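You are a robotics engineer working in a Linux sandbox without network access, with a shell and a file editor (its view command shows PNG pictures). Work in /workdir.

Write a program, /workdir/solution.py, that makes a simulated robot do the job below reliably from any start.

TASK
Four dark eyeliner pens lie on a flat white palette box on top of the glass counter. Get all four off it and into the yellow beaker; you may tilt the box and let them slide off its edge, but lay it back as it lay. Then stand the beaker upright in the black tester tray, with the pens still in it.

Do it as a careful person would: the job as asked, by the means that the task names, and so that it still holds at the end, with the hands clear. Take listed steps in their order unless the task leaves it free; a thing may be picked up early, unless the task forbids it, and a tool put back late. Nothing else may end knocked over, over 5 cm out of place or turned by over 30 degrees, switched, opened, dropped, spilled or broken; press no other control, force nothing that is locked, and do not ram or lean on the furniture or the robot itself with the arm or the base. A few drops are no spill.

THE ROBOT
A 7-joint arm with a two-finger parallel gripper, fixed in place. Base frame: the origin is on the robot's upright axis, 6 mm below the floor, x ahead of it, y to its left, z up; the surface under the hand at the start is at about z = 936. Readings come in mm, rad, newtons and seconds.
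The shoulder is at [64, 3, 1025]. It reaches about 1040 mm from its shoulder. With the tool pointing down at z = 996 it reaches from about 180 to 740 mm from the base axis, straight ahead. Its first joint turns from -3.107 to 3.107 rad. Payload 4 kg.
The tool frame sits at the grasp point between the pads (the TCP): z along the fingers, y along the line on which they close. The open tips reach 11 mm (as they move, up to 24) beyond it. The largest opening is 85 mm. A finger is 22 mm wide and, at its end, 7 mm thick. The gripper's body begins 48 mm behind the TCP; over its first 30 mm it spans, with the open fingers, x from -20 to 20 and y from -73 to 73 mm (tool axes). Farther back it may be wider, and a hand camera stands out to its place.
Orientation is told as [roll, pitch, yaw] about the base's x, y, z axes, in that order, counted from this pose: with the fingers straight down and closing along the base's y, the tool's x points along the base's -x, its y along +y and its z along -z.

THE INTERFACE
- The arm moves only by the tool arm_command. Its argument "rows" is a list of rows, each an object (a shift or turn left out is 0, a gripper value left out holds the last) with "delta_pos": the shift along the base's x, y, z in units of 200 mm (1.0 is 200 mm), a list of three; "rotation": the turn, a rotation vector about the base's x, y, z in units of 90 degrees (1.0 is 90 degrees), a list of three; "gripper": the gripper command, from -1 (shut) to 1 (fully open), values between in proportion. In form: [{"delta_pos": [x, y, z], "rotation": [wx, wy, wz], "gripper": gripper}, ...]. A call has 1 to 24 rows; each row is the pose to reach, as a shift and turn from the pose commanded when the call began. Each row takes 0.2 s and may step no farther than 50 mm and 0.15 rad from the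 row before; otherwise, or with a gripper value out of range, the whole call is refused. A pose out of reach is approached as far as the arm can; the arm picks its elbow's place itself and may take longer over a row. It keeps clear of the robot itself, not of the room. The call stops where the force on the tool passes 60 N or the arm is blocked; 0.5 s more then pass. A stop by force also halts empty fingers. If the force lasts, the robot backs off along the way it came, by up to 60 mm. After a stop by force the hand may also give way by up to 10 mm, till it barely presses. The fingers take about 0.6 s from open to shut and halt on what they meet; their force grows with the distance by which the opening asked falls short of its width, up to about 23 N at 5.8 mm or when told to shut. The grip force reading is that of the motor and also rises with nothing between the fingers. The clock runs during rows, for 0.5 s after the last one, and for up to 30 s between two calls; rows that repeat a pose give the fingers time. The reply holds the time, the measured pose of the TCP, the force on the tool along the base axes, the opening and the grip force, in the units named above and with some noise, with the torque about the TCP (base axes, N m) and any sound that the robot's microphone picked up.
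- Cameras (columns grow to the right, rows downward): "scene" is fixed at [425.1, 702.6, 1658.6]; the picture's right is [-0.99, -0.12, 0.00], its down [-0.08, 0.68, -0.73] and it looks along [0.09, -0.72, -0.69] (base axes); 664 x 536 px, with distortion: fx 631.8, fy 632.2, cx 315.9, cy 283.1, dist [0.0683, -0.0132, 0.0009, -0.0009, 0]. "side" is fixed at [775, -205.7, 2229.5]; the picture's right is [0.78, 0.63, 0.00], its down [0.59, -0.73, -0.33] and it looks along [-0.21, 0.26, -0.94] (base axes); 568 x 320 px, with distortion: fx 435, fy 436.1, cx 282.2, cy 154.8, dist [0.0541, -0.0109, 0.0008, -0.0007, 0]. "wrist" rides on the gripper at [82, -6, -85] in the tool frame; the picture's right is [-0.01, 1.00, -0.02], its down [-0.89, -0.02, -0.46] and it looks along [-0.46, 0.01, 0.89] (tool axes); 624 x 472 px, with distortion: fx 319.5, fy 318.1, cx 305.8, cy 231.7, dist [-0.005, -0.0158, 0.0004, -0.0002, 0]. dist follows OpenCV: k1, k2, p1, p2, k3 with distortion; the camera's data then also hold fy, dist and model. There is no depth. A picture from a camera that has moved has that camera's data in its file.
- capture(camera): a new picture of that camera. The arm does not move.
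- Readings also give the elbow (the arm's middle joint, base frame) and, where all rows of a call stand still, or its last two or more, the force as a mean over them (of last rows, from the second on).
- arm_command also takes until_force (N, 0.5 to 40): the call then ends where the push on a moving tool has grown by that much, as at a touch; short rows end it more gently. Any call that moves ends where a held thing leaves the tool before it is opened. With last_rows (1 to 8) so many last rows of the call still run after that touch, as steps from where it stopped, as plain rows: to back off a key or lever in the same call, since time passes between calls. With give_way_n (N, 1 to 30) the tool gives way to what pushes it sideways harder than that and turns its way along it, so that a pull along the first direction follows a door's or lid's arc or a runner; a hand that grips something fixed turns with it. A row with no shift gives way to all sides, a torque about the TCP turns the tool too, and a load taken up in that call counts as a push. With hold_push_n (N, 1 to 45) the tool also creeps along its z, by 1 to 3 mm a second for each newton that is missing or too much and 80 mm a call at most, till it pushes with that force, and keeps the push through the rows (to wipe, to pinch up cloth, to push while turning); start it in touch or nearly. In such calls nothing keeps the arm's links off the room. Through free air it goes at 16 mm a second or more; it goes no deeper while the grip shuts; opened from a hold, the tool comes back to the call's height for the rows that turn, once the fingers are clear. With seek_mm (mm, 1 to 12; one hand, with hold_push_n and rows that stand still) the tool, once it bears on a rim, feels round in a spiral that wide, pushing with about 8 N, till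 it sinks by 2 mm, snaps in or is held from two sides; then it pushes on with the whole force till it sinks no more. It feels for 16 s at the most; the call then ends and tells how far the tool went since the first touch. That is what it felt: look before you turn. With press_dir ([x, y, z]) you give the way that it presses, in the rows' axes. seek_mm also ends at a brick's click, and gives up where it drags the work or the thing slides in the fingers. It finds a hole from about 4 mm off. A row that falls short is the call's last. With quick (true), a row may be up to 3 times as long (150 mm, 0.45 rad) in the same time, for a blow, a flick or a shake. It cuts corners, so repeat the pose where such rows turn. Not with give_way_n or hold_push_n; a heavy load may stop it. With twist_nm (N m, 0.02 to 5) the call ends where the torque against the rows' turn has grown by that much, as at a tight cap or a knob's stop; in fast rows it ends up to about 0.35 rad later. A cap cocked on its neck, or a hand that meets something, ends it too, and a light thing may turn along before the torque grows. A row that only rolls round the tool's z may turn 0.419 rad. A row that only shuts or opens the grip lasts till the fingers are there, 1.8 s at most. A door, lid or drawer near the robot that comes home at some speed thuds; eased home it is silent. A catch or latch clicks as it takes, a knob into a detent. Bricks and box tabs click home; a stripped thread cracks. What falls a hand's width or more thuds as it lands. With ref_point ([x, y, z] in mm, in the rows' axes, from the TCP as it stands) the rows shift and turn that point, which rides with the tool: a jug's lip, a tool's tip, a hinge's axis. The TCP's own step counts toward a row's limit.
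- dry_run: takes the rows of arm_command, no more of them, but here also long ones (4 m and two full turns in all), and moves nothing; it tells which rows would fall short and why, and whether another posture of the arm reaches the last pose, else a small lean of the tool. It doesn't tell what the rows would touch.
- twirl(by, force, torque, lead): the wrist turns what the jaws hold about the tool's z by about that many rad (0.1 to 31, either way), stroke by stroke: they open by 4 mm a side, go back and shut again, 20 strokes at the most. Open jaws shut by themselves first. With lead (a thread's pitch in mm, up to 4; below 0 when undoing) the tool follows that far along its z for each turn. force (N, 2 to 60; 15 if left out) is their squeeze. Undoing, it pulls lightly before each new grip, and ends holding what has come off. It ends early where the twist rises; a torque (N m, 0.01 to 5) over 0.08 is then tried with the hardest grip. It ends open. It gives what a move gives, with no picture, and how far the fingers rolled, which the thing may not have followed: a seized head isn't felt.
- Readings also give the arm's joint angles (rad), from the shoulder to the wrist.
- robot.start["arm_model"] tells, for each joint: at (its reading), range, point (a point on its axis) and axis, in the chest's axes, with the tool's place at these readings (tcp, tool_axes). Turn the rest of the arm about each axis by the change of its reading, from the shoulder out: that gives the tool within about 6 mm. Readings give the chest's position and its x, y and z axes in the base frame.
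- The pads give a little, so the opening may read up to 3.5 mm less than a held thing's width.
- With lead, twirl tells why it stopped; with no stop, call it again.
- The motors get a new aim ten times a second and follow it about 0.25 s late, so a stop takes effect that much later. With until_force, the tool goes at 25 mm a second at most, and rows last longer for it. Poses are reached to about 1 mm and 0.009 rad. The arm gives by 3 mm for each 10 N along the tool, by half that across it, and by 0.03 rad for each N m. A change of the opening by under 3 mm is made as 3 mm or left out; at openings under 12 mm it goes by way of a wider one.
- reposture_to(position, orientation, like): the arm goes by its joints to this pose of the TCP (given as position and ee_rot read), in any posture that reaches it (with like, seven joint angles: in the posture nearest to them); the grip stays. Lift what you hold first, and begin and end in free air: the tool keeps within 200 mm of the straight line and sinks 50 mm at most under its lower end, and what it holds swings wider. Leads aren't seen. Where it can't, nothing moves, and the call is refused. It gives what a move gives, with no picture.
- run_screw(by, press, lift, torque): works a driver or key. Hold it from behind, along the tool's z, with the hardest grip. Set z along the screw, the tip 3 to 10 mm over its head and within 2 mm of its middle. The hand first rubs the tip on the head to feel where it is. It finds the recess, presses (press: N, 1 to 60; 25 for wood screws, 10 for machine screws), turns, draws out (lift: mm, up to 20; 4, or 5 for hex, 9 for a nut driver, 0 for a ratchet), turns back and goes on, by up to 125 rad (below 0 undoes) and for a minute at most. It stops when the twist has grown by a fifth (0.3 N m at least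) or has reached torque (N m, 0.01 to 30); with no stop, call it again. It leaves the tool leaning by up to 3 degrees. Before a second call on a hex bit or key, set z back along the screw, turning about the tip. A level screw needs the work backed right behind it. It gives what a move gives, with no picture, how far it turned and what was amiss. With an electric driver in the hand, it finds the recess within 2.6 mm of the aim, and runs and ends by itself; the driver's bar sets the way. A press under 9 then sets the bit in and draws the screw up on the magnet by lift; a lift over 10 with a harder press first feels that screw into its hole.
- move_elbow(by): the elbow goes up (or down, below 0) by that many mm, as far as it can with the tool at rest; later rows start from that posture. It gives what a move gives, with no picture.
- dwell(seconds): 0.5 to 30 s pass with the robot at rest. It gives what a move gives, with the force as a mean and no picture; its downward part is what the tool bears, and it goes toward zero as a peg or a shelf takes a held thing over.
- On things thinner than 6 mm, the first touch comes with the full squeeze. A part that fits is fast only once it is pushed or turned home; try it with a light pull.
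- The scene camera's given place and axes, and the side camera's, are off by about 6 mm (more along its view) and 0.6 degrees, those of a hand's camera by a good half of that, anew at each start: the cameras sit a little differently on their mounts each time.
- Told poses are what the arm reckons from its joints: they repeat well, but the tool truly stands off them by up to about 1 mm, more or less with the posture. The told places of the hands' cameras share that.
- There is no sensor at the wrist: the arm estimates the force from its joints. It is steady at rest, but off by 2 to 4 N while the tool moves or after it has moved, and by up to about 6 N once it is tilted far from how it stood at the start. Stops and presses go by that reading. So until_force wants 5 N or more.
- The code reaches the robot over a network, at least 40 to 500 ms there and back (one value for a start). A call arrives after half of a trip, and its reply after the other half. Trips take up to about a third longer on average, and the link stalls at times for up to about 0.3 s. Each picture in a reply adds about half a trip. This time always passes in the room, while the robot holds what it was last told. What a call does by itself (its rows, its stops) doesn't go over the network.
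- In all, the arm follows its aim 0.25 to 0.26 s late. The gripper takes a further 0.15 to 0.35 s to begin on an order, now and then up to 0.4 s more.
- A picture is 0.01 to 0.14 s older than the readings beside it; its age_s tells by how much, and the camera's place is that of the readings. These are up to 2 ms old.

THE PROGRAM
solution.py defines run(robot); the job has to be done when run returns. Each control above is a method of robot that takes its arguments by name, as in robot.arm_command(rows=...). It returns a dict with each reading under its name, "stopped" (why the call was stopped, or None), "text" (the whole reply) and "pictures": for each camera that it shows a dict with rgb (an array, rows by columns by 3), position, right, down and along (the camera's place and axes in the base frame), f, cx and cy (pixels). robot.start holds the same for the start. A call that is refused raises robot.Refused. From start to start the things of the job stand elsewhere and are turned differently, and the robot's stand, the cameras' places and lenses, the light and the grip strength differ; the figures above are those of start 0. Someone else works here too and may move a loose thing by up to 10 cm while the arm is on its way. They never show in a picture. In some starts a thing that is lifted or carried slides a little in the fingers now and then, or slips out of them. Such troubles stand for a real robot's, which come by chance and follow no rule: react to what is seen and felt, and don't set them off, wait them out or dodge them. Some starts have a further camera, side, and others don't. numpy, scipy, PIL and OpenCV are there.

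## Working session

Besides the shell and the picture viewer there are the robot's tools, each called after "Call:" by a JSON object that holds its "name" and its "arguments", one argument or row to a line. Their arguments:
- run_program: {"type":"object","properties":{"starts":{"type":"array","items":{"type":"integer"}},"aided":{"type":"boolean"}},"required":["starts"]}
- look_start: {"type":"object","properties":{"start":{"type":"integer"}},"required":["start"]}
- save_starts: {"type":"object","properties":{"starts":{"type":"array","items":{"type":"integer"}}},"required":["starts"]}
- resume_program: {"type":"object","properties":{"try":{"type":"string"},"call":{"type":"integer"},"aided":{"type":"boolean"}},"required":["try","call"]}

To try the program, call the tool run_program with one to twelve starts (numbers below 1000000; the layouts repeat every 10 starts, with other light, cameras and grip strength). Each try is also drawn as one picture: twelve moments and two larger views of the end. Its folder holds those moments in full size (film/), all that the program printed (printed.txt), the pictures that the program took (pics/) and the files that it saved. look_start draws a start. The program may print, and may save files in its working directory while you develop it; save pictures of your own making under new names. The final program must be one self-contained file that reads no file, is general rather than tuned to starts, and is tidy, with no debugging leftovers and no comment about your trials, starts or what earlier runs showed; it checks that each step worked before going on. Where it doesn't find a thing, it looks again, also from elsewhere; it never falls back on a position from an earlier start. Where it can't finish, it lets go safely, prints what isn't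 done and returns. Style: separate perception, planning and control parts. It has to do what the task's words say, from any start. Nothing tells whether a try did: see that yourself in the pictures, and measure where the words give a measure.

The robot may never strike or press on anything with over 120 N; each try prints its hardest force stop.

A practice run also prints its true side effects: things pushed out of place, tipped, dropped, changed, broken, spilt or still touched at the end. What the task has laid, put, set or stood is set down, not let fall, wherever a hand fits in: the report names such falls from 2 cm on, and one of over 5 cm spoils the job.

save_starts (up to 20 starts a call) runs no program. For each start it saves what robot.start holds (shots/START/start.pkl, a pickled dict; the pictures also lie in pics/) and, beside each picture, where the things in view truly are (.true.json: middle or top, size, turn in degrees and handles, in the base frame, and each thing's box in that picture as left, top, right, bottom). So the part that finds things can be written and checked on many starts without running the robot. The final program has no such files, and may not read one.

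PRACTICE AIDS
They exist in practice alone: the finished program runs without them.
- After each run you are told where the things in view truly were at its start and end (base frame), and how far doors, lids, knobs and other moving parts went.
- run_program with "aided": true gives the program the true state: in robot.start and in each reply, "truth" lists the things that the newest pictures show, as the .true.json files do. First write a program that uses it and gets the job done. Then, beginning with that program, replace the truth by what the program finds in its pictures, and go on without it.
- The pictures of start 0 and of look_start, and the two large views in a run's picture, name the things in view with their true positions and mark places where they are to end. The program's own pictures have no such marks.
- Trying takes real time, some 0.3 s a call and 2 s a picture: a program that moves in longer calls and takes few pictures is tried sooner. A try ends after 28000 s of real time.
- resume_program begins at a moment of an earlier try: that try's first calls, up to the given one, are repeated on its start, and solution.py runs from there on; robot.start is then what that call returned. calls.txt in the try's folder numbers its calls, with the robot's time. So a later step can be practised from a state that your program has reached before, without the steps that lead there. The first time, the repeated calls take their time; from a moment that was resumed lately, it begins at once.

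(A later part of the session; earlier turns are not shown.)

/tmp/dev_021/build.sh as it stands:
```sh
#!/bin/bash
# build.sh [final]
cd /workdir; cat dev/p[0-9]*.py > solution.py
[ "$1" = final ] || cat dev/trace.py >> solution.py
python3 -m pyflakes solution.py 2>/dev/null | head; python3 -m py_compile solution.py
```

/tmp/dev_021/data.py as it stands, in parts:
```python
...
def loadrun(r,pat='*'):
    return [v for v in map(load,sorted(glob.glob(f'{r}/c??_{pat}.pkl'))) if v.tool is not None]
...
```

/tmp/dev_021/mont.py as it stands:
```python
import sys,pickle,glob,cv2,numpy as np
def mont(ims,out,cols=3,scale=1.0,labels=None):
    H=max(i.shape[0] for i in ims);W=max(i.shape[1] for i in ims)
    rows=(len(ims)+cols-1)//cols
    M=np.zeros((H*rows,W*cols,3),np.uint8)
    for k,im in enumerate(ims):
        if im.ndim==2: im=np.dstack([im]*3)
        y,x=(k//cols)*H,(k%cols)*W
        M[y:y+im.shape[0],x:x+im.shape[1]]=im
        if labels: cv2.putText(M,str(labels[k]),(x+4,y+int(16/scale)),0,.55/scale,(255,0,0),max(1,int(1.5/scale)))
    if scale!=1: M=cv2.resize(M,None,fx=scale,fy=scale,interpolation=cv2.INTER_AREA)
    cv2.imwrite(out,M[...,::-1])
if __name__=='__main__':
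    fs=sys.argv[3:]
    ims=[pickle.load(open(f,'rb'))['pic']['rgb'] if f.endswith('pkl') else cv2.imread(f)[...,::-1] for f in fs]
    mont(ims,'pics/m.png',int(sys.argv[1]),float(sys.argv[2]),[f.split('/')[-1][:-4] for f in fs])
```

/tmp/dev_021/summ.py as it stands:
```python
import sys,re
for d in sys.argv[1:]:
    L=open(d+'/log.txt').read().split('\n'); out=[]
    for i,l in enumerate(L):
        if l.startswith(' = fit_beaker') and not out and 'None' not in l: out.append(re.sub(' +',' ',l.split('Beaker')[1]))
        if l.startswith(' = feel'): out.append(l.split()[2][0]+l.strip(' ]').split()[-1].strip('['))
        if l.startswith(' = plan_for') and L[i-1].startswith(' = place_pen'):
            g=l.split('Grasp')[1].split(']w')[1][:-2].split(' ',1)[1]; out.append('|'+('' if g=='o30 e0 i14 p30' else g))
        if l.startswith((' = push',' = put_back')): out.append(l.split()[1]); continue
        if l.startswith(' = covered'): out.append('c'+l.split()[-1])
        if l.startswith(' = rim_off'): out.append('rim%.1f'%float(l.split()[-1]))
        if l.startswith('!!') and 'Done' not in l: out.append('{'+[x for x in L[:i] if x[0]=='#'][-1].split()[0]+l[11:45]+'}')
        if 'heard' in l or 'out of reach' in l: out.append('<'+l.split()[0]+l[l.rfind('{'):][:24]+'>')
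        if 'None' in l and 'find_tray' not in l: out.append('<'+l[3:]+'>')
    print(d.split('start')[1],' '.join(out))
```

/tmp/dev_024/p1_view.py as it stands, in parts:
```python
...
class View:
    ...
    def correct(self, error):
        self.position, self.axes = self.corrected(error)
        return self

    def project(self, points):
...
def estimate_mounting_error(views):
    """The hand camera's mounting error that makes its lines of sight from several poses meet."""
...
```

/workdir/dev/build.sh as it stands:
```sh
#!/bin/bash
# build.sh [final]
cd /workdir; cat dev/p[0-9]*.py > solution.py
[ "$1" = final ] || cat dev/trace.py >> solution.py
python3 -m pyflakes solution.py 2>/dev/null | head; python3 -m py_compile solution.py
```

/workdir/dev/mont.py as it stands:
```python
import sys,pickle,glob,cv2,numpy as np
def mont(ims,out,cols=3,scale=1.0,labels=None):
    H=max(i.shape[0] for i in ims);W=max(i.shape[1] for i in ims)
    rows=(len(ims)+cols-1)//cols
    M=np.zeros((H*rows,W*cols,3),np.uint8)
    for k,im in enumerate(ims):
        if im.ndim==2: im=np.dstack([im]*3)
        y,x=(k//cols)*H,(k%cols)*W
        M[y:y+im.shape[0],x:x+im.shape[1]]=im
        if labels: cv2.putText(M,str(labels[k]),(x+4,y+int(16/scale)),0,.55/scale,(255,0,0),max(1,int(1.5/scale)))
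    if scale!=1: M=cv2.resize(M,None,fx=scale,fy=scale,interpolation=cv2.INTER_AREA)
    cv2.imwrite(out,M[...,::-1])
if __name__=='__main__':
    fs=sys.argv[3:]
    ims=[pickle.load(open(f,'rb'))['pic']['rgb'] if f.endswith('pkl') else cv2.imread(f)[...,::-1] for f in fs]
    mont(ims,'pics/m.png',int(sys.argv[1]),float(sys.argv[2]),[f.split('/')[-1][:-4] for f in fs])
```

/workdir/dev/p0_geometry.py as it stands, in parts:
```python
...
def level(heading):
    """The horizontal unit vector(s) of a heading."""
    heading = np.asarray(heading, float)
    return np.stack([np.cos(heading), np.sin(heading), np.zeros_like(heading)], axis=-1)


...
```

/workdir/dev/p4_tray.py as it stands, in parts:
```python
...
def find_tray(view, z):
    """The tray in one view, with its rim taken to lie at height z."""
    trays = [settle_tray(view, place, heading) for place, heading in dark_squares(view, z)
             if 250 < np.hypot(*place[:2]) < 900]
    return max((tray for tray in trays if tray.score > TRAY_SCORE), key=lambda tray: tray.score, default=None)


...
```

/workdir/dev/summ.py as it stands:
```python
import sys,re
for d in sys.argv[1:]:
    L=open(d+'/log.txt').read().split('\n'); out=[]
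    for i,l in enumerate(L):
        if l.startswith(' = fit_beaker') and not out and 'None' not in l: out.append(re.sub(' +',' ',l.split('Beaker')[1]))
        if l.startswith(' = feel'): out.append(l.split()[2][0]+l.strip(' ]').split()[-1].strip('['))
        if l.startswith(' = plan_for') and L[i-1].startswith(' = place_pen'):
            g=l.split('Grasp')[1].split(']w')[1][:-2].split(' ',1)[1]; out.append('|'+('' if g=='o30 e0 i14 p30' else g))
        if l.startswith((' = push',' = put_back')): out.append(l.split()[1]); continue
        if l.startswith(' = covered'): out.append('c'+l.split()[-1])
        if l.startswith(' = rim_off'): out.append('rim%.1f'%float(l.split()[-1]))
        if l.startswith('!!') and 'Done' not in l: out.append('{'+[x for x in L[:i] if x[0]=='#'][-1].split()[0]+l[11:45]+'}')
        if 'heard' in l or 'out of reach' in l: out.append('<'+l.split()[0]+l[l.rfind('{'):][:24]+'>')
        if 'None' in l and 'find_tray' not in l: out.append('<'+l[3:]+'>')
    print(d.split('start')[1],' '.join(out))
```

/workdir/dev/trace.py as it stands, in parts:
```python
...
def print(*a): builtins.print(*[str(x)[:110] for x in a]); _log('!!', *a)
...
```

Call:
{"name": "run_program", "arguments": {
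  "starts": [144,156,159,160]
}}

```text
start 144: the program ran to its end; ended at 316 s after 154 calls; force stops 0; side effects: none; picture: runs/026_start144/film.png
truly, at the start (base frame, mm): eyeliner middle [418.0, 116.0, 947.0], turned -141.0 degrees; staff beaker middle [748.0, 146.0, 968.0], turned 113.0 degrees; eyeliner middle [446.0, 139.0, 946.0], turned -141.0 degrees; eyeliner middle [474.0, 162.0, 946.0], turned -141.0 degrees; eyeliner middle [502.0, 185.0, 945.0], turned -141.0 degrees; tester tray top [618.0, 47.0, 927.0], turned -136.0 degrees; eyeshadow palette box middle [458.0, 153.0, 932.0], turned -141.0 degrees; eyeshadow palette box middle [549.0, 83.0, 893.0], turned -141.0 degrees; black tester tray middle [618.0, 47.0, 937.0], turned -136.0 degrees
truly, at the end (base frame, mm): eyeliner middle [627.0, 46.0, 984.0], turned 106.0 degrees; staff beaker middle [618.0, 46.0, 972.0], turned 103.0 degrees; eyeliner middle [636.0, 34.0, 988.0], turned -125.0 degrees; eyeliner middle [624.0, 60.0, 987.0], turned 97.0 degrees; eyeliner middle [597.0, 48.0, 988.0], turned 95.0 degrees; tester tray top [618.0, 46.0, 927.0], turned -136.0 degrees; black tester tray middle [618.0, 46.0, 937.0], turned -136.0 degrees; eyeshadow palette box middle [549.0, 83.0, 893.0], turned -141.0 degrees; emery board middle [726.0, -25.0, 924.0], turned -127.0 degrees; eyeshadow palette box middle [458.0, 153.0, 932.0], turned -141.0 degrees; emery board middle [716.0, -88.0, 926.0], turned -113.0 degrees; emery board middle [736.0, -79.0, 924.0], turned -130.0 degrees; emery board middle [749.0, -82.0, 928.0], turned -141.0 degrees; emery board middle [737.0, -96.0, 926.0], turned -116.0 degrees; eyeshadow palette box middle [693.0, 197.0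, 893.0], turned -141.0 degrees; emery board middle [750.0, -96.0, 924.0], turned -133.0 degrees
truly, parts that move: price gun trigger turns from 0 (shut) to 16 (open) degrees: -0 at the start, -0 to -0 on the way, -0 at the end; brush drawer slides from 0 (shut) to 304 (open) mm: 0 at the start, 0 to 0 on the way, 0 at the end
['scene', 'wrist', 'side']
Setback: the arm stopped in row 7: the held thing left the tool.
Setback: the arm stopped in row 5: the held thing left the tool.
Done: the pens are in the beaker, and the beaker stands in the tray.

start 156: the program ran to its end; ended at 267 s after 133 calls; force stops 0; side effects: none; picture: runs/026_start156/film.png
truly, at the start (base frame, mm): eyeliner middle [375.0, 187.0, 953.0], turned -132.0 degrees; staff beaker middle [632.0, 305.0, 976.0], turned 37.0 degrees; eyeliner middle [401.0, 216.0, 953.0], turned -132.0 degrees; eyeliner middle [426.0, 245.0, 952.0], turned -132.0 degrees; eyeliner middle [452.0, 274.0, 952.0], turned -132.0 degrees; tester tray top [582.0, 158.0, 932.0], turned -127.0 degrees; eyeshadow palette box middle [409.0, 234.0, 937.0], turned -132.0 degrees; black tester tray middle [582.0, 158.0, 942.0], turned -127.0 degrees; eyeshadow palette box middle [510.0, 185.0, 899.0], turned -132.0 degrees; emery board middle [675.0, 58.0, 929.0], turned -107.0 degrees; emery board middle [698.0, 44.0, 931.0], turned -104.0 degrees; nail sticker sheet middle [680.0, -62.0, 928.0], its own corners [[670.0, -27.0, 928.0], [644.0, -60.0, 928.0], [691.0, -98.0, 928.0], [717.0, -65.0, 928.0]], 100% lying open; emery board middle [702.0, 82.0, 929.0], turned -107.0 degrees; emery board middle [719.0, 38.0, 931.0], turned -106.0 degrees
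truly, at the end (base frame, mm): eyeliner middle [592.0, 164.0, 995.0], turned 99.0 degrees; staff beaker middle [576.0, 152.0, 980.0], turned 26.0 degrees; eyeliner middle [594.0, 141.0, 994.0], turned 111.0 degrees; eyeliner middle [570.0, 154.0, 991.0], turned 129.0 degrees; eyeliner middle [578.0, 170.0, 993.0], turned 107.0 degrees; tester tray top [582.0, 158.0, 932.0], turned -127.0 degrees; black tester tray middle [582.0, 158.0, 942.0], turned -127.0 degrees; eyeshadow palette box middle [510.0, 185.0, 899.0], turned -132.0 degrees; emery board middle [675.0, 58.0, 929.0], turned -107.0 degrees; eyeshadow palette box middle [409.0, 234.0, 937.0], turned -132.0 degrees; emery board middle [702.0, 82.0, 929.0], turned -107.0 degrees; emery board middle [698.0, 44.0, 931.0], turned -104.0 degrees; emery board middle [729.0, 54.0, 934.0], turned -131.0 degrees; emery board middle [719.0, 38.0, 931.0], turned -106.0 degrees; emery board middle [732.0, 40.0, 929.0], turned -124.0 degrees; emery board middle [737.0, 27.0, 936.0], turned -101.0 degrees
truly, parts that move: price gun trigger turns from 0 (shut) to 16 (open) degrees: -0 at the start, -0 to -0 on the way, -0 at the end; brush drawer slides from 0 (shut) to 304 (open) mm: 0 at the start, 0 to 0 on the way, 0 at the end
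['scene', 'wrist']
Setback: the arm stopped in row 3: the held thing left the tool.
Done: the pens are in the beaker, and the beaker stands in the tray.

start 159: the program ran to its end; ended at 311 s after 145 calls; force stops 0; side effects: none; picture: runs/026_start159/film.png
truly, at the start (base frame, mm): eyeliner middle [463.0, 142.0, 949.0], turned -137.0 degrees; staff beaker middle [815.0, 227.0, 969.0], turned 65.0 degrees; eyeliner middle [491.0, 168.0, 948.0], turned -137.0 degrees; eyeliner middle [519.0, 195.0, 948.0], turned -137.0 degrees; eyeliner middle [547.0, 221.0, 947.0], turned -137.0 degrees; tester tray top [682.0, 67.0, 928.0], turned -104.0 degrees; eyeshadow palette box middle [501.0, 186.0, 933.0], turned -137.0 degrees; price gun middle [472.0, 436.0, 981.0], turned -1.0 degrees; eyeshadow palette box middle [597.0, 127.0, 895.0], turned -137.0 degrees; price gun trigger middle [514.0, 435.0, 942.0], turned to -0.0 degrees (shut 0.0, open 16.0); black tester tray middle [682.0, 67.0, 938.0], turned -104.0 degrees; eyeshadow palette box middle [728.0, 251.0, 894.0], turned -137.0 degrees
truly, at the end (base frame, mm): eyeliner middle [665.0, 70.0, 990.0], turned -71.0 degrees; staff beaker middle [684.0, 67.0, 972.0], turned 58.0 degrees; eyeliner middle [699.0, 58.0, 989.0], turned 97.0 degrees; eyeliner middle [691.0, 68.0, 986.0], turned 138.0 degrees; eyeliner middle [690.0, 85.0, 990.0], turned 110.0 degrees; tester tray top [682.0, 67.0, 928.0], turned -104.0 degrees; black tester tray middle [682.0, 67.0, 938.0], turned -104.0 degrees; eyeshadow palette box middle [597.0, 127.0, 895.0], turned -137.0 degrees; emery board middle [777.0, -6.0, 925.0], turned -123.0 degrees; emery board middle [773.0, -31.0, 927.0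], turned -109.0 degrees; emery board middle [791.0, -22.0, 925.0], turned -126.0 degrees; emery board middle [805.0, -23.0, 929.0], turned -136.0 degrees; emery board middle [794.0, -38.0, 927.0], turned -111.0 degrees; eyeshadow palette box middle [501.0, 186.0, 933.0], turned -137.0 degrees; emery board middle [807.0, -37.0, 925.0], turned -129.0 degrees; emery board middle [811.0, -51.0, 932.0], turned -106.0 degrees
truly, parts that move: price gun trigger turns from 0 (shut) to 16 (open) degrees: -0 at the start, -0 to -0 on the way, -0 at the end; brush drawer slides from 0 (shut) to 304 (open) mm: 0 at the start, 0 to 0 on the way, 0 at the end
['scene', 'wrist']
Setback: the arm stopped in row 4: the held thing left the tool.
Setback: the arm stopped in row 5: the held thing left the tool.
Done: the pens are in the beaker, and the beaker stands in the tray.

start 160: the program ran to its end; ended at 235 s after 117 calls; force stops 0; side effects: none; picture: runs/026_start160/film.png
truly, at the start (base frame, mm): eyeliner middle [424.0, 133.0, 959.0], turned -142.0 degrees; staff beaker middle [714.0, 255.0, 983.0], turned -30.0 degrees; eyeliner middle [451.0, 154.0, 959.0], turned -142.0 degrees; eyeliner middle [477.0, 175.0, 958.0], turned -142.0 degrees; eyeliner middle [504.0, 196.0, 958.0], turned -142.0 degrees; tester tray top [609.0, 19.0, 940.0], turned -128.0 degrees; eyeshadow palette box middle [465.0, 164.0, 945.0], turned -142.0 degrees; price gun middle [518.0, 391.0, 994.0], turned -84.0 degrees; price gun trigger middle [522.0, 349.0, 955.0], turned to -0.0 degrees (shut 0.0, open 16.0); brush drawer middle [328.0, 418.0, 806.0], slid to 0.0 (shut 0.0, open 304.0)
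truly, at the end (base frame, mm): eyeliner middle [626.0, 28.0, 1000.0], turned 101.0 degrees; staff beaker middle [610.0, 21.0, 986.0], turned -48.0 degrees; eyeliner middle [606.0, 2.0, 1002.0], turned 100.0 degrees; eyeliner middle [614.0, 18.0, 996.0], turned 95.0 degrees; eyeliner middle [616.0, 38.0, 999.0], turned 106.0 degrees; tester tray top [609.0, 19.0, 940.0], turned -128.0 degrees; black tester tray middle [609.0, 19.0, 950.0], turned -128.0 degrees; eyeshadow palette box middle [563.0, 88.0, 907.0], turned -142.0 degrees; emery board middle [718.0, -51.0, 938.0], turned -135.0 degrees; eyeshadow palette box middle [465.0, 164.0, 945.0], turned -142.0 degrees; emery board middle [725.0, -84.0, 940.0], turned -114.0 degrees; emery board middle [748.0, -62.0, 938.0], turned -138.0 degrees; emery board middle [744.0, -93.0, 940.0], turned -116.0 degrees; emery board middle [757.0, -80.0, 942.0], turned -141.0 degrees; emery board middle [758.0, -94.0, 938.0], turned -134.0 degrees; emery board middle [760.0, -108.0, 944.0], turned -111.0 degrees
truly, parts that move: price gun trigger turns from 0 (shut) to 16 (open) degrees: -0 at the start, -0 to -0 on the way, -0 at the end; brush drawer slides from 0 (shut) to 304 (open) mm: 0 at the start, 0 to 0 on the way, 0 at the end
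['scene', 'wrist']
Done: the pens are in the beaker, and the beaker stands in the tray.
```

```bash
cd /workdir; python3 dev/summ.py runs/026* | sed 's/<fit_beaker None> //g' | cut -c1-700; grep -n -i "tray" runs/026_start156/log.txt | cut -c1-220; cat > /tmp/e.py <<'E'
exec(open('/workdir/dev/data.py').read())
r='runs/026_start156'; V=loadrun(r,'survey'); e=estimate_mounting_error(V); ims=[]
for v in loadrun(r,'place_tray'):
    v.correct(e); t=find_tray(v,957); print(v.name,t); im=v.rgb.copy()
    if t:
        c=t.rim+(np.array([[1,1],[1,-1],[-1,-1],[-1,1]])*t.half_sizes)@level([t.heading,t.heading+np.pi/2])
        im=(255*(im/255.)**0.6).astype(np.uint8); cv2.polylines(im,[v.project(c).round().astype(np.int32)],True,(0,255,0),1)
    ims.append(im)
cv2.imwrite('pics/tray156.png',np.hstack(ims)[...,::-1])
E
python3 /tmp/e.py
```

```text
15: = find_tray Rect[578.4 160.3 949.9]s0.67
238:#111 look c30 place_tray wrist
239: = find_tray Rect[576.2 151.6 949.9]s0.84
240:#112 look c31 tray_by_fixed_cameras scene
241: = find_tray Rect[579.6 162.  949.9]s0.63
259:#122 look c35 tray_by_fixed_cameras scene
260: = find_tray None
277:#133 look c38 place_tray wrist
278: = find_tray Rect[580.5 157.4 949.9]s0.82
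279:!! Done: the pens are in the beaker, and the beaker stands in the tray.
c30_place_tray Tray(rim=array([580.5, 157.8, 957. ]), heading=np.float64(0.9275780600015822), half_sizes=array([73.9, 68.3]), score=0.8353855609893799)
c38_place_tray Tray(rim=array([580. , 157.2, 957. ]), heading=np.float64(0.9318455649510655), half_sizes=array([74. , 68.6]), score=0.8228527903556824)Traceback (most recent call last):
  File "/workdir/dev/summ.py", line 12, in <module>
    if l.startswith('!!') and 'Done' not in l: out.append('{'+[x for x in L[:i] if x[0]=='#'][-1].split()[0]+l[11:45]+'}')
                                                              ~~~~~~~~~~~~~~~~~~~~~~~~~~~~~~~^^^^
IndexError: list index out of range
```

View /workdir/pics/tray156.png

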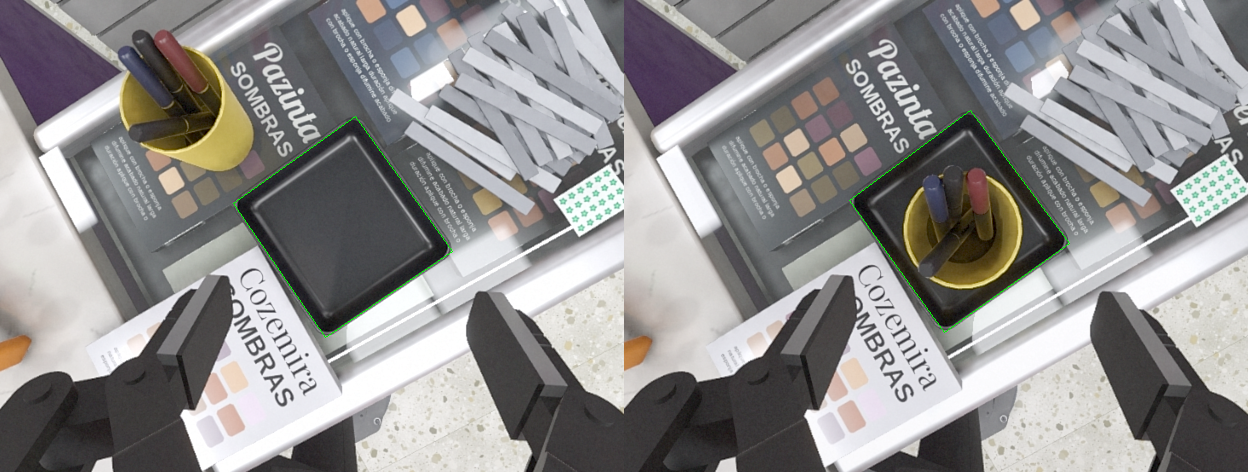

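```bash
cd /workdir; sed -i "s/\[x for x in L\[:i\] if x\[0\]=='#'\]\[-1\]/(['#0']+[x for x in L[:i] if x[0]=='#'])[-1]/" dev/summ.py; python3 dev/summ.py runs/026* | sed 's/<fit_beaker None> //g' | cut -c1-500; python3 dev/summ.py $(ls -d runs/0{07,08,1?,2?}_* | while read r; do [ -f $r/log.txt ] && echo $r; done) 2>/dev/null | cut -d'|' -f1 | awk '{print $1%10, $0}' | sort -n -s -k1,1 | cut -c1-46 | awk '!s[$2]++' | paste - - - 
```

```text
144 {#0, 'wrist', 'side']} | T12.7 F-0.9 c62 | T11.8 F-0.3 c119 | T12.6 {#62 the arm stopped in row 7: the hel} put_back c121 | T12.9 F0.4 c171 | T11.9 {#97 the arm stopped in row 5: the hel} put_back c157 | T6.5 F-0. c221 F-0.2 rim0.7 rim0.7 T13. rim2.1 c244
156 {#0, 'wrist']} | T13.6 F0.4 c66 | T15.1 F-0.7 c117 | T14.7 {#60 the arm stopped in row 3: the hel} put_back c116 | T13.4 F2.3 c215 |o30 e0 i28 p30 T15.5 F-0.2 c285 F0.2 rim0.6 rim0.1 T12.7 rim1.7 c297
159 {#0, 'wrist']} | T10.1 {#19 the arm stopped in row 4: the hel} put_back c0 | T12.1 F0.2 c73 | T9.8 F-0.3 c131 | T10.7 {#74 the arm stopped in row 5: the hel} put_back c127 |o30 e0 i28 p30 T11.2 F0.3 c208 | T9.9 F0.1 c215 F0. rim0.7 rim1.5 T11.5 rim3.2 c256
160 {#0, 'wrist']} | T12.5 F-0.9 c83 | T13.2 F-0. c134 | T13.6 F-0.8 c222 | T11.6 F-0. c295 F0.1 rim0.9 rim2.0 T12.2 rim2.2 c322
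0 100 [713.1 254.2 937.2]h90.7r39.8 T9.9 F1. c	0 120 [712.2 255. 939.4]h90.5r39.6 	0 40 [712. 253.9 937.8]h90.7r39.7 
0 140 [712. 256.1 938.6]h91.1r39.7 	0 160 {#0, 'wrist']} 	1 101 [696.4 324.1 927.3]h94.8r40.1 T4.8 F-0. 
1 121 [697.7 324.5 924.7]h95.8r40.2 	1 41 [698.5 324.9 926.9]h94.6r40.0 	1 141 [698.7 326.4 925.9]h93.9r39.9 
2 102 [661.8 408.5 920. ]h96.2r40.3 T7.3 F-0.2	2 122 [661.5 408.8 919.7]h96.6r40.3 	2 132 [661.2 407.2 920.9]h96.5r40.2 <locate_pe
2 42 [661.5 407.7 919.6]h96.2r40.3 	2 142 [661.1 408.7 919.8]h96.6r40.3 	3 103 [680.6 280. 929.4]h97.7r39.1 T6.8 F-0.1 
3 123 [680.8 279.6 928.1]h98.0r39.0 	3 43 [680.6 281.9 929.8]h97.9r39.0 	3 133 [681.4 280.8 930.2]h97.8r39.0 
4 104 [747.9 146.8 919.8]h92.6r36.5 T8.7 F-1.2	4 4 [747.7 147. 919.4]h92.3r36.5 c0 	4 114 [748.2 147.6 920.4]h91.4r36.7 
4 124 [748.6 147.3 919.8]h92.2r36.5 <locate_pe	4 44 [747.8 146.1 920. ]h92.7r36.4 	4 134 [748.6 146.6 919.6]h92.1r36.4 
4 144 {#0, 'wrist', 'side']} 	5 105 [729.7 174. 926. ]h101.0r39.6 T7.1 F-0. 	5 115 [730.1 174. 926.7]h101.0r39.5 
5 125 [730.1 173.8 926.7]h100.7r39.5 	5 45 [729.7 174.6 927. ]h100.8r39.7 	5 135 [730.4 173.6 928.1]h100.6r39.7 
6 106 [632.3 304.4 923.5]h99.3r40.7 T5.3 F-0. 	6 126 [631.3 304.7 925.1]h99.7r40.7 	6 46 [631.7 302.8 924.2]h100.1r40.5 
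6 136 [630.7 305.9 923.8]h100.3r40.6 	6 156 {#0, 'wrist']} 	7 107 [658.9 226.5 930.7]h90.5r37.7 T6.6 {#21 
7 47 [658.9 226. 931.7]h90.2r37.9 	7 137 [660.1 225.5 929.1]h90.7r38.0 	8 108 [759.5 276.3 934.3]h103.2r39.3 T6.1 F-0.
8 118 [758.2 276.5 933.3]h103.3r39.3 	8 128 [757.8 277.3 933.3]h103.1r39.4 	8 48 [758.7 277.1 934.3]h103.0r39.3 
8 138 [758.6 278. 934.8]h102.7r39.4 	9 109 [813.9 225.7 925.1]h88.1r35.4 T8.1 F-1.7	9 119 [814.2 224.4 924.9]h88.5r35.4 <locate_pe
9 129 [813.9 225.1 923.6]h88.2r35.5 	9 49 [814.8 225.6 927.2]h87.9r35.5 	9 139 [812.1 225.2 926.3]h88.2r35.4 
9 159 {#0, 'wrist']} 		
```

```bash
cd /workdir && dev/build.sh final && tail -4 solution.py && md5sum solution.py && mkdir -p /tmp/dev_027 && cp dev/p[0-9]*.py /tmp/dev_027/
```

```text
def run(robot):
    Job(robot).carry_out()
501c4d21aad79df8e7a13ccdc648573a  solution.py
```

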